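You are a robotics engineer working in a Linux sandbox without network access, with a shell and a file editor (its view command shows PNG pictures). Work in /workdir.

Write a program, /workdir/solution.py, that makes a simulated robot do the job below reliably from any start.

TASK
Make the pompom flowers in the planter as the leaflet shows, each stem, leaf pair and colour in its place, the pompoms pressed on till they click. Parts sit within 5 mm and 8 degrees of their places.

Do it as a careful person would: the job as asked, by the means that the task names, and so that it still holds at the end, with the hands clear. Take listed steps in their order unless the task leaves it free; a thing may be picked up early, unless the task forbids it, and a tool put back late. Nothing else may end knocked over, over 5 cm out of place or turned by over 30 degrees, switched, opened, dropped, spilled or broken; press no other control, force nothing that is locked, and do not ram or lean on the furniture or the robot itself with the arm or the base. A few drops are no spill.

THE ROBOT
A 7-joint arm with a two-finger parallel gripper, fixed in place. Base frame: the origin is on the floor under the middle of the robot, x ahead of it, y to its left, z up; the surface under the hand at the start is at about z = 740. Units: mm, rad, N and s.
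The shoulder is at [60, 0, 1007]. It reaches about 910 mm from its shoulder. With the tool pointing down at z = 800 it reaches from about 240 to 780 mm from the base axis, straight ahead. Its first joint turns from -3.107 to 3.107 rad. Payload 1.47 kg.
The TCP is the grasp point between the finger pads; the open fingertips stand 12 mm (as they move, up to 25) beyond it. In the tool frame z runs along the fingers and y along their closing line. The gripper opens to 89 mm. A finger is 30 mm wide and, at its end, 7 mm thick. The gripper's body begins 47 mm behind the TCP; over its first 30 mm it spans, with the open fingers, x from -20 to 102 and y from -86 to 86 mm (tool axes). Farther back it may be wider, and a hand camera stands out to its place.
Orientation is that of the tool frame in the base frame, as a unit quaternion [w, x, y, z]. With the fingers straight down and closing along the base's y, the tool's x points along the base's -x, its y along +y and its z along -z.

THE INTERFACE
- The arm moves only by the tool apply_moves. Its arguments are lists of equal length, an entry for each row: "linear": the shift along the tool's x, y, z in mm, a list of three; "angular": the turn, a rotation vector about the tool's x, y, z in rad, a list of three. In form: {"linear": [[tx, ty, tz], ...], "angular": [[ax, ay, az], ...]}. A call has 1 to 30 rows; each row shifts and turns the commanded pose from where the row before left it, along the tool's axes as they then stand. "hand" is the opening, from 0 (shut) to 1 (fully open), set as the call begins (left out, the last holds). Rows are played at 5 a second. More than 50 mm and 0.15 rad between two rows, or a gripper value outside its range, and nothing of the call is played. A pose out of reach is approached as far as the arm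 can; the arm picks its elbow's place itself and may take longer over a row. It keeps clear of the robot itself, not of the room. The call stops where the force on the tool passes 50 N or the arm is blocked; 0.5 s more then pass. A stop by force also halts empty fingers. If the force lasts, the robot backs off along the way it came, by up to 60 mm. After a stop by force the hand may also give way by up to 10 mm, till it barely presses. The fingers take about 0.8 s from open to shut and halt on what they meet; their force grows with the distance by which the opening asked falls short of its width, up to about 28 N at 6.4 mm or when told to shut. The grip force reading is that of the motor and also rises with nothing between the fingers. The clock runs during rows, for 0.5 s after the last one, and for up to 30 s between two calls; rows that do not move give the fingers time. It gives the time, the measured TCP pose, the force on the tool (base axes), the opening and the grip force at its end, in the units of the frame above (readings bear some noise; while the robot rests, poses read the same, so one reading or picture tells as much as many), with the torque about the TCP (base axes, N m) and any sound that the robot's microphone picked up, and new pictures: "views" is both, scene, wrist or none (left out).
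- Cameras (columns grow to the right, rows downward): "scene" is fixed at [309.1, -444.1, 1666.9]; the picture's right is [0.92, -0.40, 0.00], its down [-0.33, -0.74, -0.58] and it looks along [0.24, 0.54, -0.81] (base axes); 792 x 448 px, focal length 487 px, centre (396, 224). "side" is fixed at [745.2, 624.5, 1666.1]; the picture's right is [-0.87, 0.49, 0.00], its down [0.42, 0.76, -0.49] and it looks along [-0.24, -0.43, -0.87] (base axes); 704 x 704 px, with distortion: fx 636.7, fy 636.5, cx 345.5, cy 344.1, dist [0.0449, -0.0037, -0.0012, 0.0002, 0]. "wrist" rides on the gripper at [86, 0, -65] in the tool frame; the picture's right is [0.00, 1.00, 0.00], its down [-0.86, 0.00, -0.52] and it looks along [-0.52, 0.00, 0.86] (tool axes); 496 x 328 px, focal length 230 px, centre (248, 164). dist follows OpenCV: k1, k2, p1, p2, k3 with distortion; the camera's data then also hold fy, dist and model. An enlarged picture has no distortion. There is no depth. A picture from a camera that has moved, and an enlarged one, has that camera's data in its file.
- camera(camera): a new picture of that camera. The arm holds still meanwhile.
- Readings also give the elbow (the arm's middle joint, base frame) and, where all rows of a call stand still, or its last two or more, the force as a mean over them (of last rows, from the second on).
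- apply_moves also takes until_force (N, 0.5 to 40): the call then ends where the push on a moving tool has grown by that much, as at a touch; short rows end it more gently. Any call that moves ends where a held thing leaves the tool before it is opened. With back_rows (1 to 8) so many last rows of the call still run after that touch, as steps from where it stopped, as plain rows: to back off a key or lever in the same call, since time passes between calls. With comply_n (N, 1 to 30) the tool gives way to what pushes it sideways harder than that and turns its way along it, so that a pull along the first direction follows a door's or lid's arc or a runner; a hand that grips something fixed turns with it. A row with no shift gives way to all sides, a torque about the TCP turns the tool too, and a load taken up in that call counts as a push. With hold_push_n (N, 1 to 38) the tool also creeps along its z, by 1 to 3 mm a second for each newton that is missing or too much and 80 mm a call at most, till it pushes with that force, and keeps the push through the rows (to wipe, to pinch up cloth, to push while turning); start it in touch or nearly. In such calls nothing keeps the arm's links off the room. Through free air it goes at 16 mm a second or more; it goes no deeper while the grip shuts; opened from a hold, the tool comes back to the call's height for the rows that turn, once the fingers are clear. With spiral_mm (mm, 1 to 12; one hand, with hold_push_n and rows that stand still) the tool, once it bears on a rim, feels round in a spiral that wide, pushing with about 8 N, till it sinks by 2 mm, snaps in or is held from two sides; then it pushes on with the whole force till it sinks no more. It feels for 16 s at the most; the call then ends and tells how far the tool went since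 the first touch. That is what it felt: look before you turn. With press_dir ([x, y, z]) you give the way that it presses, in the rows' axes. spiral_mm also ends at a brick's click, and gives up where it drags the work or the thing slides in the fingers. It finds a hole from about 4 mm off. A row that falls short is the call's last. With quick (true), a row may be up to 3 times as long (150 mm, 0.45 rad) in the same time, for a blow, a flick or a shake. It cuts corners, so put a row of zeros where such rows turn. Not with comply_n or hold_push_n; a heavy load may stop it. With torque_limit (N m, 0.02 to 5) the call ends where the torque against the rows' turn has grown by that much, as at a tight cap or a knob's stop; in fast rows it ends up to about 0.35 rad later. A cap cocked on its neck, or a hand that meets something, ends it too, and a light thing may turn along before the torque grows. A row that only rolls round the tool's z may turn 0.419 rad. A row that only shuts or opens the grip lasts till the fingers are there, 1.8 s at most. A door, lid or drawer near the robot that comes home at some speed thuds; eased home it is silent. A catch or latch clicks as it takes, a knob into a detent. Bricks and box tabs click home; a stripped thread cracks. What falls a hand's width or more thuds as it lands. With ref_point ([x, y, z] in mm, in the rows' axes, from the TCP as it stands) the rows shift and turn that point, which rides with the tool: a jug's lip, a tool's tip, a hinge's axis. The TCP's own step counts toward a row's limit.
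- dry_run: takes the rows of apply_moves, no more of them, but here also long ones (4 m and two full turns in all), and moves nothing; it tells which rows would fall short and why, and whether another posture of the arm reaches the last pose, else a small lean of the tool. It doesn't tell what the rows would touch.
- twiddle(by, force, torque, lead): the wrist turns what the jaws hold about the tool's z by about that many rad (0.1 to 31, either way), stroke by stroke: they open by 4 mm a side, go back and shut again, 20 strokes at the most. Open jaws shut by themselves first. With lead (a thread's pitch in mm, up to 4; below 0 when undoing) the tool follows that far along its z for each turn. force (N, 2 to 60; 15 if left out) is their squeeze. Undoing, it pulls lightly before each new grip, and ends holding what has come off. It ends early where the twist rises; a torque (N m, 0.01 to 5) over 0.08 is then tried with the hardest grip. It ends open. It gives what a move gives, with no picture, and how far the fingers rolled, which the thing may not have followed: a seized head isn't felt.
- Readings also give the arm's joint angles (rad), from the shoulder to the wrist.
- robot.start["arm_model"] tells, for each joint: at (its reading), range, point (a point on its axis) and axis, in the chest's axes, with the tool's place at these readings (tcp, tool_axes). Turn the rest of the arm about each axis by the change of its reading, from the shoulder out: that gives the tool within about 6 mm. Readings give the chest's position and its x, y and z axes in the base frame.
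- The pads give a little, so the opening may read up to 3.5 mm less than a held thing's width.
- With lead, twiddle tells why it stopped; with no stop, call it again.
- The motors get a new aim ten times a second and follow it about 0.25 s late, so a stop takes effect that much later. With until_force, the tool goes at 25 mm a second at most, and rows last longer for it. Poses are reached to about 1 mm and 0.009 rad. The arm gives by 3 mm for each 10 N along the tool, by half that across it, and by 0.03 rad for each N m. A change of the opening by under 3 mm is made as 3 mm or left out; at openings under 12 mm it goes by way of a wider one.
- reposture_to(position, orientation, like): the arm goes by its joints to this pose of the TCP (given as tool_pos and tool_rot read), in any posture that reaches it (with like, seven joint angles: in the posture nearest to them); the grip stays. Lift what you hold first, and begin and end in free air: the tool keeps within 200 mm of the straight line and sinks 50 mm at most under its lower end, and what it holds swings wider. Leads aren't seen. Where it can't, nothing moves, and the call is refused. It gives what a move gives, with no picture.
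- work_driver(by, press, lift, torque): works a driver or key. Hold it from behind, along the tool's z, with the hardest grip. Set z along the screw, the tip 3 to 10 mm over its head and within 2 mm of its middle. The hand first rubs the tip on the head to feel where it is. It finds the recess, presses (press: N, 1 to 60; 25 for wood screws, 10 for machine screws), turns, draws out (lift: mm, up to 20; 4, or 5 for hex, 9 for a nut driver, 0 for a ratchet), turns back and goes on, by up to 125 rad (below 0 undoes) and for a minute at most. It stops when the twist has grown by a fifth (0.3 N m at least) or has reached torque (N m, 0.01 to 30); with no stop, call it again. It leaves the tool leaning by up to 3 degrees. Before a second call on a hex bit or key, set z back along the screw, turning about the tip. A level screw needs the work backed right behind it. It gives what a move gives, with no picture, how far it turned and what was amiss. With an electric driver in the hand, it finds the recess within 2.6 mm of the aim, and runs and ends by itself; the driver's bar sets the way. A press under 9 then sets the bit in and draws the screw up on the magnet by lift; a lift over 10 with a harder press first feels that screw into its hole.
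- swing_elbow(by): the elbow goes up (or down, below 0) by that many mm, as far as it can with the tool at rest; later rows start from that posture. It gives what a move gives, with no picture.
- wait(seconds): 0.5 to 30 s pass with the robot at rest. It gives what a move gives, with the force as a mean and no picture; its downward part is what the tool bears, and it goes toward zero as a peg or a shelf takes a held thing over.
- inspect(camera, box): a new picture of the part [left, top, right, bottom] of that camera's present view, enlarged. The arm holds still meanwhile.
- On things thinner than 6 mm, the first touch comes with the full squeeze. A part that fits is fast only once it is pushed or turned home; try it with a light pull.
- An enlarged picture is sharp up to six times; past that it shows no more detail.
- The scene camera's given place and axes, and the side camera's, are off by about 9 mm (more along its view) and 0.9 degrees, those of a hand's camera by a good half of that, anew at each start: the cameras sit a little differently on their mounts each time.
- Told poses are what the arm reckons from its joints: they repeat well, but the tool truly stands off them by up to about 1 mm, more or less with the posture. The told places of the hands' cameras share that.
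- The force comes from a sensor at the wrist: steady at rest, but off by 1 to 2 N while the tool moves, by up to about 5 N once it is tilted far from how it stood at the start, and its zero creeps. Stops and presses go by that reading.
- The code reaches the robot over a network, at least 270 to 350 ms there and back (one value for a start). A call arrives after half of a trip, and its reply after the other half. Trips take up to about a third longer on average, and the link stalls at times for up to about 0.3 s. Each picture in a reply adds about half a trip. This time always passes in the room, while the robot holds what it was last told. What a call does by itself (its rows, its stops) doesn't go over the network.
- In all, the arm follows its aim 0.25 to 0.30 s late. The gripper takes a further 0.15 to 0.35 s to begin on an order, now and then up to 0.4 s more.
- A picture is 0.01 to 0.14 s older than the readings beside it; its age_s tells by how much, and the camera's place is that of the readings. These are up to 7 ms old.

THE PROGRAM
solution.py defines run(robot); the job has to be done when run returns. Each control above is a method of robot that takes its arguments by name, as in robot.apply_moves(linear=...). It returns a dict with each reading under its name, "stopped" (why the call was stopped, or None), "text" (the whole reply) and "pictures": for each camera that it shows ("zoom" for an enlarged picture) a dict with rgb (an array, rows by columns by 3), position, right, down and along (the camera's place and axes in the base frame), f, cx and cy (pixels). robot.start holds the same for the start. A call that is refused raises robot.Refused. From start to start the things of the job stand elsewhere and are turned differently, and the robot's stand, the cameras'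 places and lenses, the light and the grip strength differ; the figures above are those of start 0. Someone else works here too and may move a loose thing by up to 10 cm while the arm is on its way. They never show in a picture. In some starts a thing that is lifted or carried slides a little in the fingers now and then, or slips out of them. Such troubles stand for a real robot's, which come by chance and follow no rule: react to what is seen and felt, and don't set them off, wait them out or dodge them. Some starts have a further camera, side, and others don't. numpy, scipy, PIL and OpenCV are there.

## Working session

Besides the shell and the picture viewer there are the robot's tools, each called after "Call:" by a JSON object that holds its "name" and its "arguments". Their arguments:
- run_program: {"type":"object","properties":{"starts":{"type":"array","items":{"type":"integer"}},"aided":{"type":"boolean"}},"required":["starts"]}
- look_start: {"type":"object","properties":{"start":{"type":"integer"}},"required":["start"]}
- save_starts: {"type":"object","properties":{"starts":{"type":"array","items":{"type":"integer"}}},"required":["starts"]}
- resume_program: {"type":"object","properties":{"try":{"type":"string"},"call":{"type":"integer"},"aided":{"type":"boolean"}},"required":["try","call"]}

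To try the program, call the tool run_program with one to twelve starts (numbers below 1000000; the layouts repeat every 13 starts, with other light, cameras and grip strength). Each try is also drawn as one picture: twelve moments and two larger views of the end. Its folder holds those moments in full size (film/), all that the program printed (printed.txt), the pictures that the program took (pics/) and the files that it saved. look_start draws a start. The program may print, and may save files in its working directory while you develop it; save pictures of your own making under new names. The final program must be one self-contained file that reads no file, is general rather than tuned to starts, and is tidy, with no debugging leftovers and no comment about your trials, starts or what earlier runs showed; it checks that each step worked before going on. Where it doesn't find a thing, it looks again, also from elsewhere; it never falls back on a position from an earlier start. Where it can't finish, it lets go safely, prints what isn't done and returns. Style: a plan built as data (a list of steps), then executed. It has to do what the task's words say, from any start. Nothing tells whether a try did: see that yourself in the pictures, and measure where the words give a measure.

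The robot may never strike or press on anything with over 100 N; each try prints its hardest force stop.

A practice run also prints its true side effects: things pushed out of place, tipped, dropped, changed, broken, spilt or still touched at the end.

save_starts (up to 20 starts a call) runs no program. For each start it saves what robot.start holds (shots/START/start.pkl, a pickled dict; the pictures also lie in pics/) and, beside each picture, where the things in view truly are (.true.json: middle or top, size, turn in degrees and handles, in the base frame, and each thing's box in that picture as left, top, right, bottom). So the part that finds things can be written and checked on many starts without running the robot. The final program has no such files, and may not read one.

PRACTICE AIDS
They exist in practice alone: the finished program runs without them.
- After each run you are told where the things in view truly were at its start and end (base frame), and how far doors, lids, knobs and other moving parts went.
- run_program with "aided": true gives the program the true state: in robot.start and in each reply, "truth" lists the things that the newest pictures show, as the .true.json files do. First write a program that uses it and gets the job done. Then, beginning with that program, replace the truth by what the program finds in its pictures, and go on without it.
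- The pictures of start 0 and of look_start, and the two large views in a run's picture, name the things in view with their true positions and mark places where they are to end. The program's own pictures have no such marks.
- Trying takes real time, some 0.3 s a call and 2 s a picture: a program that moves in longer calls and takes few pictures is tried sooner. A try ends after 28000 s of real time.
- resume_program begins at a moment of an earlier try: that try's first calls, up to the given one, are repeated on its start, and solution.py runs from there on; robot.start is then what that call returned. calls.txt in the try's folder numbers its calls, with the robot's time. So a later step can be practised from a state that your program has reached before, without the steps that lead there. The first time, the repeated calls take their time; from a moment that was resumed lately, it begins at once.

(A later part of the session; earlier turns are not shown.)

```bash
cd /workdir; cat src/p6_scene.py src/p4_fitting.py
```

```text
# ---------------------------------------------------------------- keeping track of the table

TABLE_TOP = block((1500, 1500, 100), [600, 0, TABLE - 100])
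UP_TO_THE_SKY = block((1500, 1500, 100), [600, 0, SKY - 115])


class Scene:
    """What stands where, as last seen."""

    def __init__(self):
        self.planter = None     # its pose
        self.boards, self.leaflet, self.walls = [], [], []
        self.bare = None        # the cells that are bare table
        self.loose = []
        self.planted = {}       # step: the pose of its part in the planter's frame
        self.stale = True       # things may be anywhere

    def planter_moved(self, seen_at):
        return norm(apply(seen_at, PLANTER.points) - apply(self.planter, PLANTER.points)).max() > 4

    def planted_part(self, step):
        return Thing(step.kind, self.planter @ self.planted[step])

    def planted_parts(self):
        return [self.planted_part(step) for step in self.planted]

    def parts(self, but=None):
        """All the parts that aren't in the hand, but for one."""
        return [part for part in self.loose + self.planted_parts()
                if but is None or part.kind is not but.kind or norm(part.centre - but.centre) > 12]

    def flower(self, hole):
        """The steps whose parts are planted at a hole, from the stem up."""
        return [step for step in PLAN if step.hole == hole and step in self.planted]

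    def supports(self):
        return [TABLE_TOP] + [board.solids[0] for board in self.boards]

    def blocks(self):
        """The planter and the rail that holds the stems."""
        rails = [board.solids[1] for board in self.boards if board.kind is BOARDS[0]]
        return rails + ([] if self.planter is None else Thing(PLANTER, self.planter).solids)

    def large(self):
        """The solids that may hide a part."""
        return self.blocks() + [solid for thing in self.leaflet for solid in thing.solids]

    def floor(self, points):
        """The height of the surface under each point."""
        heights = []
        for solid in self.supports()[1:] + self.blocks():
            top = solid.corners[:, 2].max()
            over = (solid.distance(points * [1, 1, 0] + top * UP) < 1) & (points[..., 2] > top - 8)
            heights.append(np.where(over, top, TABLE))
        return np.max(heights, axis=0)

    def footing(self, point):
        """The height on which an upright stem stands at a point: the floor's, or the bottom's of a hole."""
        bottoms = [apply(self.planter, [[HOLE_PITCH * hole, 0, -HOLE_DEPTH] for hole in range(-2, 3)])]
        bottoms += [apply(board.pose, RAIL_HOLES) for board in self.boards if board.kind is BOARDS[0]]
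        return next((z for x, y, z in np.vstack(bottoms) if norm(point[:2] - [x, y]) < 8), self.floor(point))

    def standing(self, without=None):
        """Every solid that stands on the supports, but for one part's."""
        pegs = [solid for board in self.boards for solid in board.solids[-2 * len(PEGS[board.kind.name]):]]
        return self.walls + self.large() + pegs + [solid for part in self.parts(without) for solid in part.solids]

    def solids(self):
        return self.supports() + self.standing()

    def free_spots(self, near):
        """A few places of bare table with room round them, the best first."""
        inland = CELL * ndimage.distance_transform_edt(ndimage.binary_fill_holes(np.pad(self.bare, 1)))[1:-1, 1:-1]
        bare = ndimage.binary_erosion(self.bare, iterations=6) & (inland > 55)
        spots = (CELLS + TABLE * UP)[bare][::3]
        solids = self.standing() + self.supports()[1:]
        room = np.min([solid.distance(spots + 10 * UP) for solid in solids] + [inland[bare][::3]], axis=0)
        cost = (np.maximum(0, 150 - room) / 50) ** 2 + ((norm(spots - [60, 0, TABLE]) - 480) / 90) ** 2
        cost += norm(spots - near) / 400 + 100 * (room < 50)
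        chosen = []
        while len(chosen) < 5 and cost.min() < 100:
            chosen.append(spots[cost.argmin()])
            cost[norm(spots - chosen[-1]) < 70] = np.inf
        return chosen


class Finder:
    """Looks over the table and keeps the scene up to date."""

    # Where the camera goes along y for a survey, and which side of the hand it is on.
    STATIONS = ((110, -1), (-390, -1), (-170, 1), (330, 1), (560, 1), (-600, -1))

    def __init__(self, eye, scene):
        self.eye, self.arm, self.scene = eye, eye.arm, scene
        self.palette = None
        self.surveys = 0

    def anything(self):
        """What to keep clear of when parts may stand anywhere."""
        return self.scene.solids() + [UP_TO_THE_SKY]

    def from_the_sky(self, point, radius, directions):
        """A close-up taken with the whole hand higher than anything on the table."""
        overhang = max(25, self.arm.load[:, 2].max(initial=0))
        height = max(SKY + 75 + overhang - point[2], 3 * radius, 160)
        places = point + directions * height / directions[:, 2:]
        blockers = [solid for solid in self.scene.large() if solid.distance(point) > 0.9 * min(radius, 30)]
        return self.eye.look(point, radius, places, blockers=blockers, solids=self.anything())

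    def all_round(self, point, radius):
        """Up to three close-ups from directions as well spread as the room allows, out of those
        that show the ground there."""
        directions, views = from_above(np.arange(0, 360, 30) * DEG, np.array([50, 63, 78]) * DEG), []
        rays = np.r_[point[:2], self.scene.floor(point) + 8] + np.multiply.outer(np.arange(0, 300, 10), directions)
        clear = np.all([solid.distance(rays) > 0 for solid in self.scene.large()], axis=(0, 1))
        directions = directions[clear] if clear.sum() > 8 else directions
        while len(views) < 3:
            used = np.array([unit(view.place - point) for view in views]).reshape(-1, 1, 3)
            apart = angle_between(directions, used).min(0, initial=np.pi)
            aside = np.abs(directions @ unit(np.cross(*used[:, 0]))) > 0.35 if len(views) == 2 else True
            choices = ((apart > 32 * DEG) & aside, apart > 32 * DEG, apart > 20 * DEG, apart > 12 * DEG)
            looks = (self.from_the_sky(point, radius, directions[choice]) for choice in choices if choice.any())
            if (view := next(filter(None, looks), None)) is None:
                break
            views.append(view)
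        return views

    def sweep(self):
        """Wide pictures of the whole table; each sweep takes them from other places.
        After the first, enlarged ones are added, which show a stem that lies far off."""
        scene, views, details = self.scene, [], []
        x = (520, 430, 580)[self.surveys % 3]
        self.surveys += 1
        for y, side in self.STATIONS:
            target = pose(hand_down(side * np.pi / 2), [x, y - 86 * side, SKY + 110])
            postures, good = self.arm.kinematics.inverse(target)
            if good[0] and self.arm.gaps(target, postures, solids=self.anything())[0] > 50:
                self.arm.travel(target)
                if self.arm.opening < FULL_OPEN - 5:
                    self.arm.jaws(FULL_OPEN)
                views.append(self.eye.picture())
                details += self.eye.quarters() if scene.planter is not None else []
            if len(views) == 4 and not scene.walls:
                self.palette = Palette(views)
                self.chart(views)
        return views, details

    def chart(self, views):
        scene = self.scene
        scene.bare = chart_table(views, self.palette)
        scene.walls = find_walls(scene.bare)
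        scene.leaflet = find_leaflet(views, self.palette, scene.bare) or scene.leaflet

    def calibrate(self, planter):
        """Finds how the camera truly sits on the hand, and gives the planter's exact pose."""
        views = []
        for way, (elevation, height) in zip(range(0, 360, 45), cycle([(55 * DEG, 260), (70 * DEG, 400)])):
            ways = azimuth(planter[:3, 0]) + (way + np.array([-15, 0, 15])) * DEG
            places = planter[:3, 3] + from_above(ways, elevation) * height / np.sin(elevation)
            target = self.eye.viewpoint(planter[:3, 3], 90, places, self.scene.large(), self.anything())
            if target is not None:
                self.arm.travel(target)
                views.append(self.eye.close_up([hole_rim(planter, -2), hole_rim(planter, 2)], 30))
        self.eye.correction, planter = calibrate(views, self.palette, planter)
        return planter

    def survey(self):
        """Finds everything anew."""
        scene = self.scene
        scene.stale = True
        views, details = self.sweep()
        planter = find_planter(views, self.palette, scene.walls, scene.planter)
        if scene.planter is None:
            planter = self.calibrate(planter)
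            views = [replace(view, pose=view.told @ self.eye.correction) for view in views]
        self.note_planter(planter)
        self.chart(views)
        scene.boards = []
        for T in spot_boards(views, self.palette):
            top = self.from_the_sky(T[:3, 3], 120, from_above(np.arange(0, 360, 45) * DEG, [75 * DEG, 88 * DEG]))
            scene.boards.append(make_out_board([top] * (top is not None) + views, self.palette, T))
        self.check_row()
        pending = [step for step in PLAN if step not in scene.planted]
        if pending and self.surveys > 1:
            self.inspect_closely(pending[0])    # a part that got away may have fallen into its place
        self.take_stock(views + details)
        scene.stale = False

    def note_planter(self, planter):
        """The row counts from the robot's left, and keeps its sense if the planter is moved."""
        sense = -Y if self.scene.planter is None else self.scene.planter[:3, 0]
        planter = planter @ pose(turn(np.pi * UP * (planter[:3, 0] @ sense < 0)))
        if self.scene.planter is None or self.scene.planter_moved(planter):
            self.scene.planter = planter

    def planter_in_place(self, view):
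        sights = [white_sight(view, self.palette)]
        return fit_shape(sights, PLANTER.pieces, self.scene.planter, 4, ON_THE_TABLE / 20, spacing=6, band=2).share > 0.7

    def find_planter_again(self):
        """Looks for the planter round where it stood. The hand may be holding a part."""
        scene, views = self.scene, []
        for way in (90, 270):
            directions = from_above((way + np.array([-60, -30, 0, 30, 60])) * DEG, [65 * DEG, 80 * DEG])
            if self.from_the_sky(scene.planter[:3, 3], 100, directions):
                views.append(self.eye.picture())
        self.note_planter(find_planter(views or [self.eye.picture()], self.palette, scene.walls, scene.planter))

    def refit(self, part, views, reach, trust, **options):
        """Fits a part to the views. Its outline doesn't show behind other things, or before its like."""
        others = self.scene.parts(but=part)
        alike = [other for other in others if (other.kind in POMPOMS) == (part.kind in POMPOMS)]
        blockers = self.scene.large() + [solid for other in others for solid in other.solids]
        views = [view.without(alike, 2) for view in views]
        return fit_part(part, views, self.palette, reach, trust, blockers=blockers, **options)

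    def inspect(self, step, views):
        """Notes how the step's part sits at its place, if the views show it there."""
        scene, kind = self.scene, step.kind
        place = scene.planter @ step.place
        trust = (1.5, 1.5, 1.5, 0.03, 0.03, 1e-5) if kind in STEMS else (2.5, 2.5, 2, 0.04, 0.04, 0.2)
        fits = []
        for yaw in (0, 20, -20, 40, -40, 60, -60, 80, -80) if kind is LEAF else (0,):
            guess = Thing(kind, place @ pose(turn(yaw * DEG * UP)))
            fit = self.refit(guess, views, 5, trust, frame=pose(p=place[:3, 3]))
            if fit.share > 0.55 and norm(Thing(kind, fit.pose).centre - guess.centre) < 8:
                fits.append(fit)
                if fit.share > 0.75:
                    break
        if fits:
            scene.planted[step] = inv(scene.planter) @ max(fits, key=lambda fit: fit.share).pose
        return bool(fits)

    def inspect_closely(self, step):
        centre = apply(self.scene.planter @ step.place, step.kind.middle)
        return self.inspect(step, self.all_round(centre, step.kind.radius + 15))

    def check_row(self):
        """Looks how all that was planted sits, and forgets what isn't there. What carries a part is there."""
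        scene = self.scene
        if not scene.planted:
            return
        views = self.all_round(scene.planter[:3, 3] + 60 * UP, 150)
        if views and not self.planter_in_place(views[-1]):
            self.find_planter_again()
        for step in [step for step in reversed(PLAN) if step in scene.planted]:
            carries = step is not scene.flower(step.hole)[-1]
            if not (carries and step.kind in STEMS or self.inspect(step, views) or self.inspect_closely(step) or carries):
                del scene.planted[step]

    def on_the_table(self, view, point):
        scene = self.scene
        return (point[0] > 170 and not view.hidden(point[None], scene.walls)[0]
                and not any(view.hidden(point[None] + 4 * UP, thing.solids)[0] for thing in scene.leaflet))

    def take_stock(self, views):
        """Notes the loose parts that the wide views show, and looks closely at every green one."""
        scene = self.scene
        scene.loose = []
        for kind in set(POMPOMS) - {step.kind for step in scene.planted}:
            spots = [(radius * -view.ray(view.project(middle))[2], middle) for view in views
                     for seen, middle, radius in spot_pompoms(view, self.palette, TABLE + 24)
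                     if seen is kind and self.on_the_table(view, middle)]
            if spots:
                scene.loose.append(Thing(kind, pose(p=max(spots, key=lambda spot: spot[0])[1] - kind.middle), 15))
        tried = []
        for end, height in ((0, 55), (1, 0)):
            for _ in range(10):
                spots = [patch[end] for view in views for patch in self.green_patches(view)]
                spots = [spot for spot in spots if all(norm(spot - other) > 30 for other in tried)]
                if not spots:
                    break
                tried.append(min(spots, key=lambda spot: norm(spot - self.arm.pose[:3, 3])))
                self.examine(np.mean([spot for spot in spots if norm(spot - tried[-1]) < 75], 0) + height * UP, 125)

    def green_patches(self, view):
        """For each green patch that no known part accounts for, its place on the table if it stands
        and if it lies."""
        labels, count = ndimage.label(self.palette.green(view) > view.without(self.scene.parts(), 7).blind)
        patches = []
        for label in range(1, count + 1):
            points = view.at_height(np.argwhere(labels == label)[:, ::-1], TABLE + 15)
            foot = points[norm(points - view.place).argmin()]
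            if len(points) > 90 * view.scale(foot) ** 2 > 15 and self.on_the_table(view, foot):
                patches.append((foot, points.mean(0)))
        return patches

    def examine(self, point, radius):
        """Looks closely at what lies round a point and notes it. Gives the parts and the views."""
        scene, views = self.scene, self.all_round(point, radius)
        if len(views) < 2:
            return [], views

        def covered(part):
            corners = Solid(part.pose @ pose(p=part.kind.middle), np.ptp(part.kind.points, axis=0) / 2, 3).corners
            return np.abs(corners - point)[:, :2].max() < radius + 20 and all(v.shows(corners).all() for v in views)

        found = find_greens(views, self.palette, point, radius + 20, scene)
        found += find_pompoms(views, self.palette, point[2], scene.large())
        planted = {step.kind for step in scene.planted if step.kind in POMPOMS}
        found = [part for part in found if covered(part) and part.kind not in planted]

        def superseded(old):
            return covered(old) or any(norm(old.centre - new.centre) < 15 or old.kind is new.kind in POMPOMS
                                       for new in found)

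        scene.loose = [old for old in scene.loose if not superseded(old)] + found
        return found, views

    def locate(self, kind):
        """A loose part of that kind, freshly and closely seen. If it isn't where it was noted,
        other things may have been moved too."""
        scene = self.scene
        for _ in range(4):
            surveyed = scene.stale
            if surveyed:
                self.survey()
            known = [part for part in scene.loose if part.kind is kind]
            if known:
                guess = min(known, key=self.handiness)
                found, views = self.examine(guess.centre, kind.radius + (30 if kind in STEMS else 40))
                found = [part for part in found if part.kind is kind]
                part = min(found, key=lambda part: norm(part.centre - guess.centre), default=None)
                if part and (surveyed or norm(part.centre - guess.centre) < guess.doubt):
                    if kind in POMPOMS:
                        self.orient(part, views)
                    return part
            scene.stale = True
        raise Trouble(f"no {kind.name} is found")

    def handiness(self, part):
        """Lower for a part that stands upright, near the robot and near the hand; lowest for one
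        that is in the way on the planter."""
        astray = self.scene.floor(part.centre) > TABLE + PLANTER_HEIGHT - 5
        return 150 * min(part.tilt, 1) + norm(part.centre) / 3 + norm(part.centre - self.arm.pose[:3, 3]) - 1e3 * astray

    def orient(self, pompom, views):
        """Turns the pompom's pose to where its socket is, looking also from low down if need be.
        A socket that isn't seen is taken to be underneath."""
        scene, centre = self.scene, pompom.centre
        sockets = [socket for view in views if (socket := find_socket(view, self.palette, centre)) is not None]
        ways, blockers = np.arange(0, 360, 15) * DEG, scene.standing(without=pompom)
        unseen = np.full(len(ways), np.pi)
        for apart, elevation in product((80 * DEG, 50 * DEG), (17 * DEG, 25 * DEG)):
            while not sockets and unseen.max() > apart:
                directions = from_above(ways[unseen > apart], elevation)
                places = np.vstack([centre + distance * directions for distance in (190, 280)])
                view = self.eye.look(centre, 27, places, blockers=blockers)
                if view is None:
                    break
                unseen = np.minimum(unseen, np.abs(wrap(ways - azimuth(view.place - centre))))
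                sockets += [socket] if (socket := find_socket(view, self.palette, centre)) is not None else []
        if sockets:
            R = axes_along(-unit(np.sum(sockets, axis=0)))
            pompom.pose = pose(R, centre - R @ pompom.kind.middle)


# ---------------------------------------------------------------- fitting shapes to pictures

def outline(view, T, pieces, spacing):
    """Points (the shape's frame) about spacing mm apart on the silhouette of a shape made of
    convex pieces, and the silhouette's outward normals in the picture."""
    hulls = []
    for piece in pieces:
        pixels = view.project(apply(T, piece))
        order = cv2.convexHull(pixels.astype(np.float32), returnPoints=False)[:, 0]
        edges = np.roll(pixels[order], -1, 0) - pixels[order]
        lengths = norm(edges) + 1e-9
        hulls.append((piece[order], pixels[order], lengths, edges[:, ::-1] * [1, -1] / lengths[:, None]))
    step = spacing * np.clip(view.scale(apply(T, pieces[0].mean(0))), 0.1, 30)
    points, normals = [], []
    for i, (corners, _, lengths, outward) in enumerate(hulls):
        ends = np.cumsum(lengths)
        marks = np.arange(step / 2, ends[-1], step)
        k = np.searchsorted(ends, marks)
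        share = 1 - (ends[k] - marks) / lengths[k]
        spots = corners[k] + share[:, None] * (corners[(k + 1) % len(corners)] - corners[k])
        pixels = view.project(apply(T, spots))
        free = np.ones(len(spots), bool)
        for j, (_, rim, _, rim_normals) in enumerate(hulls):
            if j != i:
                free &= (pixels @ rim_normals.T - np.sum(rim * rim_normals, 1)).max(1) > 0.1 * step
        points.append(spots[free])
        normals.append(outward[k][free])
    return np.vstack(points), np.vstack(normals)


def edge_offsets(view, mask, pixels, normals, reach):
    """How far along each normal the nearest way out of the mask lies (infinite: not within reach)."""
    steps = np.arange(-int(reach) - 1, int(reach) + 2.0)
    inside = sample(mask, pixels[:, None] + steps[:, None] * normals[:, None]) > 0.5
    middles = steps[:-1] + 0.5
    away = np.where(inside[:, :-1] & ~inside[:, 1:], np.abs(middles), np.inf)
    rough = middles[away.argmin(1)]
    fine = np.arange(-2.5, 3.0, 0.5)
    colours = sample(view.smooth, pixels[:, None] + (rough[:, None] + fine)[..., None] * normals[:, None])
    change = np.maximum(0, np.einsum("nkc,nc->nk", np.diff(colours, axis=1), colours[:, -1] - colours[:, 0]))
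    weights = change ** 2 + 1e-9
    offsets = rough + weights @ (fine[:-1] + 0.25) / weights.sum(1)
    return np.where(np.isfinite(away.min(1)), offsets, np.inf)


@dataclass
class Fit:
    pose: np.ndarray
    misses: np.ndarray  # for each point of the outline in view, its distance to an edge, in bands
    sides: np.ndarray   # and which of four ways the outline faces there
    length: float       # of the outline in view

    @property
    def share(self):
        """How much of the outline in view lies on an edge."""
        return np.sum(self.misses < 1.5) / max(len(self.misses), 20)

    @property
    def evidence(self):
        """The length of outline that speaks for the fit, less what speaks against it."""
        return (self.share - 0.45) * self.length

    @property
    def quality(self):
        """Like the share, but a close fit counts for more, and a short side as much as a long one."""
        weights = 1 / (np.bincount(self.sides)[self.sides] + 3)
        return weights @ (1 / (1 + self.misses ** 2)) / max(weights.sum(), 1)


def fit_shape(sights, pieces, T, reach=6.0, trust=(20, 20, 20, 1, 1, 1), spacing=1.5, band=0.5, rounds=12,
              frame=None, blockers=()):
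    """Moves a shape from the pose T till its outline lies on the masks' edges.

    sights: (view, mask) pairs. An edge is first sought within reach, in the end within band.
    trust: how far T may be off along and about the axes of frame (the base's, at the shape's middle).
    Outline that blockers hide is left out."""
    if frame is None:
        frame = pose(p=apply(T, np.vstack(pieces)).mean(0))
    first, moved, stiffness = inv(frame) @ T, np.eye(4), np.diag(np.asarray(trust, float) ** -2)
    for round_no in range(rounds + 1):
        T, width = frame @ moved @ first, max(band, reach * 0.65 ** round_no)
        rows, misses, sides = [np.zeros((0, 6))], [np.zeros(0)], [np.zeros(0, int)]
        for view, mask in sights:
            points, normals = outline(view, T, pieces, spacing)
            points = apply(T, points)
            shown = view.shows(points, 2) & ~view.hidden(points, blockers)
            points, normals = points[shown], normals[shown]
            if not len(points):
                continue
            pixels, scale = view.project(points), view.scale(points)
            flat = np.sum(normals * (pixels - view.centre), 1, keepdims=True) / view.f
            outward = np.hstack([normals, -flat]) @ view.pose[:3, :3].T @ frame[:3, :3]
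            levers = apply(inv(frame), points) - moved[:3, 3]
            rows.append(np.hstack([outward, np.cross(levers, outward)]))
            misses.append(edge_offsets(view, mask, pixels, normals, 2 * width * scale.mean() + 1) / scale)
            sides.append(np.round(azimuth(normals) / (90 * DEG)).astype(int) % 4)
        miss = np.concatenate(misses)
        if round_no == rounds:
            return Fit(T, np.abs(miss) / band, np.concatenate(sides), len(miss) * spacing)
        J, miss = np.vstack(rows)[np.isfinite(miss)], miss[np.isfinite(miss)]
        weights = spacing / 3 / width ** 2 / (1 + (2 * miss / width) ** 2)
        pull = stiffness @ np.r_[moved[:3, 3], rotvec(moved[:3, :3])]
        step = np.linalg.solve(J.T @ (J * weights[:, None]) + stiffness, J.T @ (weights * miss) - pull)
        moved = nudged(moved, step)
```

```bash
cd /workdir; cat src/p5_finding.py; cat dev_log.py dev_stress.py lib.py ed.py res.py lg.sh
```

```text
# ---------------------------------------------------------------- finding the large things

CELL = 5.0
CELLS = np.stack(np.meshgrid(np.arange(150, 1150, CELL), np.arange(-950, 950, CELL), [0], indexing="ij"), -1)[:, :, 0]
ON_THE_TABLE = np.array([1, 1, 1e-3, 1e-5, 1e-5, 0.01]) * 15     # trust: a shift and a turn about z


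def top_down(sights, z):
    """For each sight, its mask as seen on the cells at a height, and the weight to give it."""
    cells = CELLS + z * UP
    values = np.array([sample(mask, view.project(cells)) for view, mask in sights])
    return values, np.array([view.shows(cells) * view.scale(cells) ** 2 for view, _ in sights])


def mean_map(sights, z):
    values, weights = top_down(sights, z)
    return ((values * weights).sum(0) + 0.005) / (weights.sum(0) + 0.01)


def best_rectangle(chart, half, yaws, z, sides=((0, 0),), where=True):
    """Where on the chart a rectangle stands out most from the strip round it, and by how much.
    With sides (ways along its x and y), it must stand out from the strip's part on each of them."""
    span = np.ceil((np.hypot(*half) + 20) / CELL) * CELL
    offsets = np.stack(np.meshgrid(*[np.arange(-span, span + 1, CELL)] * 2, [0], indexing="ij"), -1)[:, :, 0]
    within_reach = (CELLS[..., 0] > 300) & (norm(CELLS) < 1050) & where
    best = (-np.inf, None)
    for yaw in yaws:
        R = turn(yaw * UP)
        gap = Solid(pose(R), (*half, 1e3)).distance(offsets)
        strips = [(gap > 4) & (gap < 20) & (offsets @ R[:, :2] @ side > -30) for side in sides]
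        patterns = [np.float32((gap < -3) / (gap < -3).sum() - strip / strip.sum()) for strip in strips]
        scores = np.min([cv2.filter2D(np.float32(chart), -1, pattern) for pattern in patterns], 0) * within_reach
        cell = np.unravel_index(scores.argmax(), scores.shape)
        best = max(best, (scores[cell], pose(R, CELLS[cell] + z * UP)), key=lambda b: b[0])
    return best


def fit_large(kind, sights, T, reach=14.0):
    return fit_shape(sights, kind.pieces, T, reach, ON_THE_TABLE, spacing=6, band=2)


def white_sight(view, palette):
    """The view, blind where parts cover things, and its white mask."""
    parts = ndimage.binary_dilation(palette.green(view) + palette.vivid(view) > 0, iterations=2)
    return replace(view, blind=np.maximum(view.blind, parts)), palette.white(view)


def find_planter(views, palette, walls, last=None):
    """The planter's pose: where a white rectangle stands out, or about where it last stood."""
    sights, top = [white_sight(view, palette) for view in views], TABLE + PLANTER_HEIGHT
    in_the_room = np.all([wall.distance(CELLS + top * UP) > 60 for wall in walls], axis=0)
    score, T = best_rectangle(mean_map(sights, top), (155, 41), np.arange(0, 180, 3) * DEG, top, [(0, 1), (0, -1)],
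                              in_the_room)
    fit = fit_large(PLANTER, sights, T)
    fits = [fit] if score > 0.2 and fit.share > (0.3 if score > 0.3 else 0.6) else []
    if last is not None and (fit := fit_large(PLANTER, sights, last)).share > 0.45:
        fits.append(fit)
    if not fits:
        raise Trouble("the planter isn't seen")
    return max(fits, key=lambda fit: fit.quality).pose


def peg_contrast(board, view, wood):
    """How much lighter than round about the picture is where the board has its pegs."""
    ring = heading(np.arange(12) * 30 * DEG)
    contrasts = [0.0]
    for x, y in PEGS[board.kind.name]:
        spots = apply(board.pose, np.vstack([3.5 * ring + 13 * UP, 16 * ring + 6 * UP]) + [x, y, 0])
        pixels = view.project(spots)
        wooden = sample(wood, pixels) > 0.5
        if view.shows(spots).all() and wooden[:12].mean() > 0.7 and wooden[12:].mean() > 0.4:
            light = np.log(sample(view.smooth, pixels).mean(-1) + 4)
            contrasts.append(np.clip(np.median(light[:12]) - np.median(light[12:][wooden[12:]]), -0.05, 0.3))
    return np.mean(contrasts)


def spot_boards(views, palette):
    """The poses of the wooden boards, each up to a half turn."""
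    sights = [(view, (1 + palette.wood(view) - palette.table(view)) / 2) for view in views]
    chart, poses = mean_map(sights, TABLE + 6), []
    for _ in BOARDS:
        score, T = best_rectangle(chart, (105, 145), np.arange(0, 180, 3) * DEG, TABLE)
        if score > 0.45:
            poses.append(T)
            chart[Thing(BOARDS[0], T).distance(CELLS + TABLE * UP) < 5] = 0.2
    return poses


def make_out_board(views, palette, T):
    """Which board lies at about T, and which way round: its pegs tell, in the first view."""
    sights = [(view, palette.wood(view)) for view in views]
    T = fit_large(BOARDS[0], sights, T).pose
    choices = [Thing(kind, T @ pose(turn(yaw * UP))) for kind in BOARDS for yaw in (0, np.pi)]
    return max(choices, key=lambda board: peg_contrast(board, *sights[0]))


def chart_table(views, palette):
    """The cells that some picture shows as bare table."""
    values, weights = top_down([(view, palette.table(view)) for view in views], TABLE)
    bare = ndimage.binary_opening(((values > 0.9) & (weights > 0)).any(0), iterations=2)
    labels, _ = ndimage.label(bare)
    return bare & (np.bincount(labels.ravel())[labels] > 400)


def find_leaflet(views, palette, bare):
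    chart = np.where(bare, 0, mean_map([(view, palette.white(view)) for view in views], TABLE))
    score, T = best_rectangle(chart, (60, 210), np.arange(-60, 61, 2) * DEG, TABLE, sides=[(-1, 0)])
    return [Thing(LEAFLET, T @ pose(p=[-60, 0, 0]))] if score > 0.45 else []


def find_walls(bare):
    """Walls are taken to stand along the table's far edge and its two ends."""
    middle, size, angle = cv2.minAreaRect(CELLS[bare][:, :2].astype(np.float32))
    walls = []
    for k in range(4):
        R = turn((angle + 90 * k) * DEG * UP)
        if R[0, 0] > -0.7:
            walls.append(Solid(pose(R, np.r_[middle, TABLE] + (size[k % 2] / 2 + 200) * R[:, 0]), (200, 2000, 2000)))
    return walls


# ---------------------------------------------------------------- the planter's holes

def find_hole(view, palette, place, reach):
    """The pixel of the middle of the dark hole nearest to a place on the planter, or None."""
    scale, pixel = view.scale(place), view.project(place)
    span = (reach + 2 * HOLE_RADIUS) * scale
    fine = max(1.0, 5 / scale)
    offsets = np.stack(np.meshgrid(*[np.arange(-span, span, 1 / fine)] * 2), -1)
    light = sample(view.rgb.mean(-1).astype(np.float32), pixel + offsets)
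    dark = (light < 0.62 * np.percentile(light, 70)) & (sample(palette.green(view), pixel + offsets) < 0.5)
    labels, count = ndimage.label(ndimage.binary_fill_holes(ndimage.binary_opening(dark, iterations=2)))
    area = np.pi * (HOLE_RADIUS * scale * fine) ** 2 * -view.ray(pixel)[2]
    found = []
    for label in range(1, count + 1):
        blob = labels == label
        if 0.55 * area < blob.sum() < 1.5 * area and blob[1:-1, 1:-1].sum() == blob.sum():
            middle = offsets[blob].mean(0)
            if norm(offsets[blob] - middle).max() < 1.35 * HOLE_RADIUS * scale:
                found.append(pixel + middle)
    found = [spot for spot in found if view.shows(view.at_height(spot, place[2]), 0.9 * HOLE_RADIUS * scale)]
    return min(found, key=lambda spot: norm(spot - pixel), default=None)


def hole_rim(planter, hole):
    """Where a hole (-2 to 2) turns dark, just under its chamfer."""
    return apply(planter, [HOLE_PITCH * hole, 0, -0.8])


def calibrate(views, palette, planter):
    """The camera's true pose in its told one and the planter's pose, from the holes in the views."""
    seen = [(view, hole, find_hole(view, palette, hole_rim(planter, hole), 20))
            for view in views for hole in range(-2, 3)]
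    seen = [sighting for sighting in seen if sighting[2] is not None]
    if len(seen) < 14:
        raise Trouble("too few of the planter's holes are seen")

    def poses(x):
        return pose(turn(x[3:6]), x[:3]), nudged(planter, np.r_[x[6:9], 0, 0, x[9]])

    def misses(x):
        correction, place = poses(x)
        rows = [x[:9] / [40, 40, 80, 0.06, 0.06, 0.06, 100, 100, 0.1]]
        for view, hole, pixel in seen:
            rim, true = hole_rim(place, hole), replace(view, pose=view.told @ correction)
            rows.append((true.project(rim) - pixel) / true.scale(rim))
        return np.concatenate(rows)

    sizes = [1, 1, 1, 0.005, 0.005, 0.005, 1, 1, 1, 0.01]
    result = least_squares(misses, np.zeros(10), x_scale=sizes, loss="soft_l1", f_scale=0.3)
    if np.median(np.abs(result.fun)) > 0.5:
        raise Trouble("the planter's holes don't agree between the pictures")
    return poses(result.x)


# ---------------------------------------------------------------- finding pompoms

def fit_part(part, views, palette, reach, trust=(20, 20, 20, 1, 1, 1), **options):
    """Fits a part's outline to the views, beginning at its pose. A pompom's outline is fuzzy and
    shows no turn; that of a lying stem is blurred by its shine."""
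    if part.kind in POMPOMS:
        masks, trust = map(palette.vivid, views), (*trust[:3], 1e-5, 1e-5, 1e-5)
        options.update(spacing=2.5, band=1.2)
    else:
        masks = map(palette.green, views)
        options.update(band=1.2 if part.kind in STEMS and part.tilt > 30 * DEG else 0.5)
    return fit_shape(list(zip(views, masks)), part.kind.pieces, part.pose, reach, trust, **options)


def disc(view, centre, radius):
    return view.blot(np.array([[*centre, radius]])) > 0


def spot_pompoms(view, palette, height):
    """Kind and rough middle of each pompom in one picture, were it at about that height."""
    vivid = palette.vivid(view)
    if view.blind is not None:
        vivid = vivid * (view.blind < 0.5)
    whole = ndimage.binary_fill_holes(ndimage.binary_closing(np.pad(vivid, 3), iterations=2))[3:-3, 3:-3]
    depth = ndimage.distance_transform_edt(np.pad(whole, 1))[1:-1, 1:-1]
    spots = []
    while depth.max() > 3:
        pixel = np.array(np.unravel_index(depth.argmax(), depth.shape)[::-1])
        radius, middle = depth.max(), view.at_height(pixel, height)
        cv2.circle(depth, tuple(int(v) for v in pixel), int(1.5 * radius), 0, -1)
        if 0.6 < radius / view.scale(middle) / FLUFF_RADIUS < 1.6:
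            face = disc(view, middle, 0.8 * radius / view.scale(middle)) & (vivid > 0)
            if face.any():
                spots.append((palette.pompom_of(view.rgb[face].mean(0)), middle, radius))
    return spots


def find_pompoms(views, palette, height, blockers):
    """The pompoms that at least two of the views show, as if they stood upright."""
    spots = [(view, *spot) for view in views for spot in spot_pompoms(view, palette, height)]
    found = []
    for kind in POMPOMS:
        rays = [(view.place, unit(middle - view.place)) for view, seen, middle, _ in spots if seen is kind]
        fits = []
        for (a, along_a), (b, along_b) in combinations(rays, 2):
            (s, t), *_ = np.linalg.lstsq(np.array([along_a, -along_b]).T, b - a, rcond=None)
            ends = np.array([a + s * along_a, b + t * along_b])
            if norm(ends[0] - ends[1]) < 14 and TABLE + 8 < ends[0, 2] < SKY:
                guess = Thing(kind, pose(p=ends.mean(0) - kind.middle))
                fits.append(fit_part(guess, views, palette, 8, blockers=blockers))
        best = max(fits, key=lambda fit: fit.share, default=None)
        if best and best.share > 0.55:
            found.append(Thing(kind, best.pose))
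    return found


@cache
def socket_poses():
    """Poses about a pompom's middle whose z points each way that its socket might."""
    return pose([axes_along(way) for way in globe(9000)])


def find_socket(view, palette, centre):
    """The way a pompom's socket points, if the picture shows its wooden bead amid the tufts; else None."""
    tint = palette.tint(cv2.GaussianBlur(view.smooth, (0, 0), 0.25 * view.scale(centre)))
    own = np.median(tint[disc(view, centre, POMPOM_RADIUS)], axis=0)
    wooden = np.float32(np.clip(1 - norm(tint - BEAD_TINT) / norm(own - BEAD_TINT), 0, 1) * (1 - palette.green(view)))
    poses = shifted(socket_poses(), centre)
    poses = poses[angle_between(poses[:, :3, 2], view.place - apply(poses, 20 * UP)) < 78.5 * DEG]
    bead, tufts = (sample(wooden, view.project(apply(poses, lathe([ring])))) for ring in ((5.0, 20.0), (9.5, 19.5)))
    scores, ways = np.percentile(bead, 25, axis=1) - np.median(tufts, axis=1), poses[:, :3, 2]
    if scores.max() < 0.5:
        return None
    return unit((np.maximum(0, scores - 0.7 * scores.max()) * (ways @ ways[scores.argmax()] > 0.97)) @ ways)


# ---------------------------------------------------------------- finding stems and leaves

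VOXEL = 3.0


def carve(sights, middle, radius, blockers):
    """The points round middle that are green in two sights, and green or hidden in the others."""
    span = np.arange(-radius, radius, VOXEL)
    points = grid(middle[0] + span, middle[1] + span, np.arange(TABLE + 1.5, SKY - 30, VOXEL), 0)[:, :3]
    green = np.array([sample(mask, view.project(points)) > 0.3 for view, mask in sights])
    points, green = points[green.sum(0) > 1], green[:, green.sum(0) > 1]
    hidden = np.array([view.hidden(points, blockers) for view, _ in sights])
    green &= ~hidden & np.array([view.shows(points) for view, _ in sights])
    return points[(green.sum(0) > 1) & (green | hidden).all(0)]


def longest_run(cloud, random):
    """The ends of the straight stretch that holds most of the cloud, and which points it holds."""
    best = np.zeros(len(cloud), bool)
    for a, b in cloud[random.integers(len(cloud), size=(150, 2))]:
        if 15 < norm(b - a) < 160:
            along = (cloud - a) @ unit(b - a)
            near = norm(cloud - a - np.outer(along, unit(b - a))) < 9
            order = np.sort(along[near])
            breaks = order[:-1][np.diff(order) > 9] + 1
            held = near & (np.searchsorted(breaks, along) == np.searchsorted(breaks, 0))
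            best = held if held.sum() > best.sum() else best
    if best.sum() < 3:
        return cloud[:2], np.ones(len(cloud), bool)
    middle = cloud[best].mean(0)
    axis = np.linalg.svd(cloud[best] - middle, full_matrices=False)[2][0]
    along = (cloud[best] - middle) @ (axis := axis * np.sign(axis[2] + 1e-9))
    return middle + np.outer([along.min(), along.max()], axis), best


def drawn_out(ends, sights, blockers):
    """The ends moved apart for as long as the pictures that show their line show it green."""
    ways, steps = unit(ends - ends[::-1]), np.arange(0, 80, VOXEL)
    points = ends + np.multiply.outer(steps, ways) + np.multiply.outer([-2.5, 0, 2.5], UP)[:, None, None]
    seen = np.array([view.shows(points) & ~view.hidden(points, blockers) for view, _ in sights])
    green = np.array([sample(mask, view.project(points)) > 0.3 for view, mask in sights])
    goes_on = ((green | ~seen).all(0) & seen.any(0)).any(0)
    goes_on &= np.cumsum(~goes_on, axis=0) < 3
    return ends + (steps * goes_on.T).max(1, keepdims=True) * ways


def stem_guesses(ends, scene):
< truncated lines 301-354 >
...ws]
    cloud, random, found = carve(sights, middle, radius, scene.large()), np.random.default_rng(0), []
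    for part in scene.planted_parts():
        cloud = cloud[part.distance(cloud) > 7]
    while len(cloud) > 25:
        ends, held = longest_run(cloud, random)
        if held.sum() < 25:
            break
        guesses, longer = stem_guesses(ends, scene) + leaf_guesses(ends), drawn_out(ends, sights, scene.large())
        if norm(longer - ends).sum() > 10:
            guesses += stem_guesses(longer, scene)
        part = likeliest(guesses, sights, palette, scene)
        if part and (held & (near := part.distance(cloud) < 7)).sum() > 15:
            held = near | np.all([~view.without([part], 2.5).shows(cloud) for view in views], axis=0)
            found += [part] * all(other.distance(part.centre) > 3 for other in found)
        cloud = cloud[~held]
    return found


# ================= development logging (not part of the solution)
import pickle as _pk, time as _tm, traceback as _tb, functools as _ft, builtins as _bi
np.set_printoptions(precision=1, suppress=True, linewidth=200)
class _L:
    out = None; n = 0; truth = []; t = 0; pics = 0; views = {}
def _say(*a):
    if _L.out: _bi.print('%4d %5.0f' % (_L.n, _L.t), *a, file=_L.out, flush=True)
def print(*a):
    _say('PRINT', *a); _bi.print(_L.n, *a); _L.said = getattr(_L, 'said', 0) + 1
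    if _L.said > 7 or _L.n > 2600: raise RuntimeError('dev abort')
def _tr(r):
    t = r.get('truth')
    if t is None: return
    t = t['things'] if isinstance(t, dict) else t
    if t: _L.truth = t
class _Proxy:
    def __init__(self, robot, record=True):
        self._r = robot; self.start = robot.start; self.Refused = robot.Refused; _tr(robot.start)
        self._f = _L.rec = open('rec.pkl', 'wb') if record else None
        self._dump('start', {}, robot.start)
    def _dump(self, name, kw, r):
        if not self._f: return
        r = dict(r); r['pictures'] = {k: {**p, 'rgb': None} for k, p in (r.get('pictures') or {}).items()}
        _pk.dump((name, kw, r), self._f); self._f.flush()
    def __getattr__(self, name):
        def call(**kw):
            r = getattr(self._r, name)(**kw); _L.n += 1; _L.t = r.get('t', _L.t); _tr(r); self._dump(name, kw, r)
            _L.pics += bool(r.get('pictures'))
            heard = [l for l in r['text'].splitlines() if l.startswith('heard')]
            if r.get('stopped') or heard:
                _say('   !', np.array(r['tool_pos']), 'F', r['wrist_force'], 'op', r['opening'], (r['stopped'] or '')[:110], *heard)
            return r
        return call
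def _true(part, k=None):
    name = 'pompom head' if part.kind in POMPOMS else part.kind.name
    c = [t for t in _L.truth if t['name'] == name]
    if not c: return ''
    t = min(c, key=lambda t: norm(part.centre - t['centre']))
    s = ' err%s tilt %s' % (part.centre - t['centre'], t['tilt'])
    return s + (' dyaw %.1f' % (wrap(azimuth(part.pose[:3, 0]) - t['yaw'] * DEG, np.pi) / DEG) if part.kind is LEAF else '')
def _d(x):
    if isinstance(x, Thing): return '<%s %s tilt %.1f%s%s>' % (x.kind.name, x.centre, x.tilt / DEG, ' yaw %.0f' % (azimuth(x.pose[:3, 0]) / DEG) if x.kind not in POMPOMS + STEMS else '', _true(x))
    if isinstance(x, Grip): return '<grip w%.0f o%.0f cost %.1f at %s axis %s>' % (x.width, x.opening, x.cost, x.hold[:3, 3], np.round(x.hold[:3, 2] * 100))
    if isinstance(x, Kind): return x.name
    if isinstance(x, View): return 'V%d' % getattr(x, 'n', 0)
    if isinstance(x, Fit): return '<fit %.2f>' % x.share
    if isinstance(x, (list, tuple)): return '[' + ' '.join(_d(y) for y in x[:16]) + ']'
    if isinstance(x, np.ndarray): return str(x[:3, 3]) if x.shape == (4, 4) else str(x) if x.size < 5 else 'array%s' % (x.shape,)
    if isinstance(x, float): return '%.2f' % x
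    if type(x).__name__ == 'Step': return '%s@%d' % (x.kind.name, x.hole)
    if callable(x): return 'f'
    return str(x)[:60]
def _trace(cls, names):
    for name in names.split():
        if not hasattr(cls, name): continue
        def wrap_(f, name=name):
            @_ft.wraps(f)
            def g(self, *a, **k):
                t0 = _tm.process_time(); n0 = _L.n
                try: r = f(self, *a, **k)
                except Exception as e:
                    _say(name, *map(_d, a), 'RAISED', repr(e)[:150]); raise
                _say(name, *map(_d, a), '->', _d(r), '(from %d, cpu %.1f)' % (n0, _tm.process_time() - t0)); return r
            return g
        setattr(cls, name, wrap_(getattr(cls, name)))
_view_of = Eye.view_of
def _vo(self, picture):
    v = _view_of(self, picture); v.n = _L.n
    if _L.rec: _pk.dump(('view', dict(n=_L.n, told=v.told, f=v.f, centre=v.centre, pose=v.pose, tool=self.arm.pose, opening=self.arm.opening, load=self.arm.load), None), _L.rec); _L.rec.flush()
    return v
Eye.view_of = _vo
_refit = Finder.refit
def _rf(self, part, views, reach, trust, **o):
    f = _refit(self, part, views, reach, trust, **o)
    if (len(views) == 1 or part.kind is LEAF) and trust[0] != 4:
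        new = Thing(part.kind, f.pose)
        _say('    refit%d' % len(views), 'share %.2f len %.0f' % (f.share, f.length), 'q %.2f' % f.quality, 'moved', new.centre - part.centre, 'turned', rotvec(f.pose[:3, :3] @ part.pose[:3, :3].T) / DEG, _d(new))
    return f
Finder.refit = _rf
import io as _io, base64 as _b64, zlib as _zl
_OBJ = [*STEMS, LEAF, *POMPOMS, PLANTER, LEAFLET, *BOARDS, *PLAN]
_CLS = dict(Thing=Thing, Solid=Solid, Palette=Palette)
class _Pk(_pk.Pickler):
    def persistent_id(self, o):
        for k, c in _CLS.items():
            if o is c: return k
        return next((i for i, x in enumerate(_OBJ) if x is o), None)
class _Up(_pk.Unpickler):
    def persistent_load(self, i): return _CLS[i] if isinstance(i, str) else _OBJ[i]
def _save(b):
    if not _L.rec or b.hand.kind: return
    f = _io.BytesIO(); _Pk(f).dump((b.scene.__dict__, b.eye.correction, b.finder.palette, b.finder.surveys, b.clicked))
    _pk.dump(('state', dict(n=_L.n, data=_b64.b85encode(_zl.compress(f.getvalue()))), None), _L.rec); _L.rec.flush()
_STATE = None
_init = Builder.__init__
def _bi2(self, robot):
    _init(self, robot); _L.builder = self
    if _STATE:
        d, self.eye.correction, self.finder.palette, self.finder.surveys, self.clicked = _Up(_io.BytesIO(_zl.decompress(_b64.b85decode(_STATE)))).load()
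        self.scene.__dict__.update(d); self.arm.square_up = lambda T: None
        work = self.work_through
        self.work_through = lambda steps: all(map(self.done, steps)) and len(steps) < len(PLAN) or work(steps)
Builder.__init__ = _bi2
_adv = Builder.advance
def _ad(self, step):
    _save(self); _say('== advance', _d(step), 'turn %.1f' % (self.yaw_error(step) / DEG) if step.kind is LEAF and step in self.scene.planted else ''); return _adv(self, step)
Builder.advance = _ad
_loc = Finder.locate
def _lo(self, kind):
    _save(_L.builder); return _loc(self, kind)
Finder.locate = _lo
_trace(Finder, 'survey calibrate examine locate orient inspect check_row find_planter_again planter_in_place')
_trace(Planner, 'choose drag')
if 'Hand' in globals():
    _trace(Hand, 'take lay_down rearrange free')
    _gauge = Hand.gauge
    def _ga(self, view):
        felt = self.felt; _gauge(self, view)
        if self.felt is not felt: _say('SLID', (self.felt - felt)[:3, 3], _d(self.load))
    Hand.gauge = _ga
    _trace(Builder, 'lower press aim')
_run = run
def run(robot, record=True):
    _L.out = open('log.txt', 'w'); t0 = _tm.time()
    try: _run(_Proxy(robot, record))
    except Exception:
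        _say(_tb.format_exc()); _bi.print(_tb.format_exc()[-300:] if 'dev abort' not in _tb.format_exc() else 'dev abort')
        if not record: raise
    _save(_L.builder); _bi.print('turns', sum(_L.builder.turns.values()), 'calls', _L.n, 'pics', _L.pics, 'sim %.0f real %.0f cpu %.0f' % (_L.t, _tm.time() - t0, _tm.process_time()))


# ================= development: opens the fingers on the way, to practise picking things up again
class _S:
    rng = None; budget = None; drops = Counter()
    P = {'stem': 0.6, 'pair': 0.3, 'pompom': 0.3}
_take = Hand.take
def _tk(self, part, grip):
    if _S.rng is None: _S.rng = np.random.default_rng(int(abs(self.eye.correction[0, 3]) * 1e6))
    what = part.kind.name.split()[1]
    _S.budget = None
    _take(self, part, grip)
    if _S.rng.random() < _S.P[what] and part.tilt < 0.2 and _S.drops[what] < {'stem': 3}.get(what, 1): _S.budget = _S.rng.uniform(30, 600); _S.what = what
Hand.take = _tk
_play = Arm.play
def _pl(self, path, **o):
    if len(self.load) and _S.budget is not None and o.get('until_force', 12) == 12:
        way = np.cumsum(norm(np.diff(path[:, :3, 3], axis=0, prepend=self.pose[None, :3, 3])))
        k = int(np.searchsorted(way, _S.budget)); _S.budget -= way[-1]
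        if k < len(path):
            _S.budget = None; _S.drops[_S.what] += 1
            if k > 2: _play(self, path[:k - 2], **o)
            _play(self, path[max(0, k - 2):k + 1], hand=min(1, (self.opening + 12) / FULL_OPEN))
            _say('DROPPED', _S.what, self.pose[:3, 3]); _L.said = getattr(_L, 'said', 0) - 1
            self.jaws(0)
            return {'stopped': 'dropped on purpose'}
    return _play(self, path, **o)
Arm.play = _pl
import pickle,glob,sys,time
from mont import mont
for _f in sorted(glob.glob('/workdir/src/p*.py')): exec(compile(open(_f).read(),_f,'exec'))
np.set_printoptions(precision=2,suppress=True,linewidth=170)
def load(run):
    D=pickle.load(open(run+'/data.pkl','rb'))
    D['views']=[(tag,View(**{k:x for k,x in v.items() if k in('rgb','told','f','centre','pose')}),t,p,q) for tag,v,t,p,q in D['views']]
    import os
    if os.path.exists(run+'/C.pkl'):
        D['C']=pickle.load(open(run+'/C.pkl','rb'))
        for v in D['views']: v[1].pose=v[1].told@D['C']
    return D
RUNS=sorted(glob.glob('runs/009_start*'))+['runs/008_start9']
def draw(v,T,pieces,k=2,col=(255,0,0),im=None):
    if im is None: im=cv2.resize(v.rgb,None,fx=k,fy=k,interpolation=cv2.INTER_CUBIC)
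    p,n=outline(v,T,pieces,0.8)
    for u in (v.project(apply(T,p))+.5)*k-.5: cv2.circle(im,tuple(int(round(a)) for a in u),1,col,-1)
    return im
def blinded(v,p,opening=89):
    b=hand_balls(opening);b=b[b[:,2]>-50]+[0,0,0,2.5];v.blind=v.blot(carried(p,b));return v

from PIL import Image
import os
class Rec:
    def __init__(s,run):
        s.run=run if '/' in run else 'runs/'+run; s.calls=[]; s.meta={}; s.states={}
        f=open(s.run+'/rec.pkl','rb')
        while True:
            try: name,kw,r=pickle.load(f)
            except EOFError: break
            if name=='view': s.meta[kw['n']]=kw
            elif name=='state': s.states[kw['n']]=kw['data']
            else: s.calls.append((name,kw,r))
        s.C=np.eye(4)
        if s.meta: m=s.meta[max(s.meta)]; s.C=inv(m['told'])@m['pose']
    def rgb(s,n,cam=None):
        if not hasattr(s,'files'):
            fs=sorted(glob.glob(s.run+'/pics/*.png'),key=lambda f:int(os.path.basename(f).split('_')[0]))
            fs=[f for f in fs if int(os.path.basename(f).split('_')[0])>0]; ns=s.pics()
            if len(fs)!=len(ns): print('pics',len(fs),'calls with pictures',len(ns))
            s.files=dict(zip(ns,fs))
        return np.array(Image.open(s.files[n]).convert('RGB'))
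    def reply(s,n):
        r=dict(s.calls[n][2]); r['pictures']={k:{**p,'rgb':s.rgb(n,k) if n else None} for k,p in r['pictures'].items()}; return r
    def last(s,n):
        while 'opening' not in s.calls[n][2]: n-=1
        return s.calls[n][2]
    def tool(s,n):
        r=s.last(n);w,x,y,z=r['tool_rot'];return pose(Rotation.from_quat([x,y,z,w]).as_matrix(),r['tool_pos'])
    def view(s,n,load=True):
        r=s.reply(n); v=View.of(list(r['pictures'].values())[0],s.C); v.n=n
        b=hand_balls(s.last(n)['opening']);b=b[b[:,2]>-50]
        if load and n in s.meta: b=np.vstack([b,s.meta[n]['load']])
        v.blind=v.blot(carried(s.tool(n),b+[0,0,0,2])); return v
    def pics(s,a=0,b=10**6): return [n for n,c in enumerate(s.calls) if a<=n<=b and n and c[2]['pictures']]
    def truth(s,n):
        t=s.calls[n][2].get('truth'); return t['things'] if isinstance(t,dict) else t
    def palette(s): return Palette([s.view(n) for n in s.pics()[1:5]])
    def recalibrate(s):
        P=s.pics();pal=s.palette();W=[n for n in P[1:] if s.calls[n][0]=='camera' and n<16]
        pl=find_planter([s.view(n) for n in W],pal);s.C=np.eye(4)
        s.C,s.planter=calibrate([s.view(n) for n in P if W[-1]<n<=W[-1]+12 and s.calls[n][0]=='inspect'][:5],pal,pl)
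class Replay:
    """Feeds a record back to the program."""
    class Refused(Exception): pass
    class End(BaseException): pass
    def __init__(s,rec,upto=10**6): s.rec=rec;s.n=0;s.upto=upto;s.start=rec.reply(0)
    def __getattr__(s,name):
        def call(**kw):
            s.n+=1
            if s.n>min(s.upto,len(s.rec.calls)-1) or s.rec.calls[s.n][0]!=name: raise Replay.End(s.n,name)
            return s.rec.reply(s.n)
        return call
def show(rec,ns,out='v/a.png',cols=3,w=None): mont([rec.rgb(n) for n in ns],out,cols,w)
import io,base64,zlib,types
def state(R,n):
    """A builder-like namespace with the scene saved at or before call n."""
    OBJ=[*STEMS,LEAF,*POMPOMS,PLANTER,LEAFLET,*BOARDS,*PLAN];CLS=dict(Thing=Thing,Solid=Solid,Palette=Palette)
    class Up(pickle.Unpickler):
        def persistent_load(s,i): return CLS[i] if isinstance(i,str) else OBJ[i]
    n=max(k for k in R.states if k<=n)
    d,C,pal,_,clicked=Up(io.BytesIO(zlib.decompress(base64.b85decode(R.states[n])))).load()
    class Robot:
        start=R.reply(0)
        def camera(s,**k): return R.reply(1)
    b=Builder(Robot());b.scene.__dict__.update(d);b.eye.correction=C;b.finder.palette=pal;b.clicked=clicked;b.arm.note(R.last(n));return b
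def sub(f,a,b,n=1):
    f='/workdir/src/'+f if f[0]=='p' else '/workdir/'+f
    s=open(f).read(); assert s.count(a)>=1,(f,a); open(f,'w').write(s.replace(a,b) if n==0 else s.replace(a,b,n))
def cut(f,a,b,new):
    f='/workdir/src/'+f if f[0]=='p' else '/workdir/'+f
    s=open(f).read(); i=s.index(a); j=s.index(b,i+1) if b else len(s); open(f,'w').write(s[:i]+new+s[j:])
"""res.py RUN N [dev files]: builds solution.py with the state saved at or before call N"""
import sys,subprocess
exec(open('/workdir/lib.py').read())
R=Rec(sys.argv[1]);n=max(k for k in R.states if k<=int(sys.argv[2]))
open('/workdir/dev_state.py','w').write('_STATE = %r\n'%R.states[n])
subprocess.run(['./mk.sh','dev_log.py','dev_state.py']+sys.argv[3:]);print('resume at call',n)
#!/bin/bash
# lg.sh run from to [pattern to drop]
awk -v a=$2 -v b=$3 '$1>=a && $1<=b' runs/$1/log.txt | grep -v "${4:-refit[23]\|examine\|orient\|planter_in_place.*True\|inspect.*True\| do .*None}" | sed -E 's/choose \[.*\] f [0-9.]+ /choose /; s/(rearrange <[^>]*>) \[.*\] (->|RAISED)/\1 \2/; s/stopped in row [0-9]+: the force on the tool changed by as much as was asked; the commanded pose now lies on the r[a-z ]*/touch/; s/, cpu 0\.[0-9]\)/)/; s/ +/ /g' | cut -c1-${W:-190}
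```

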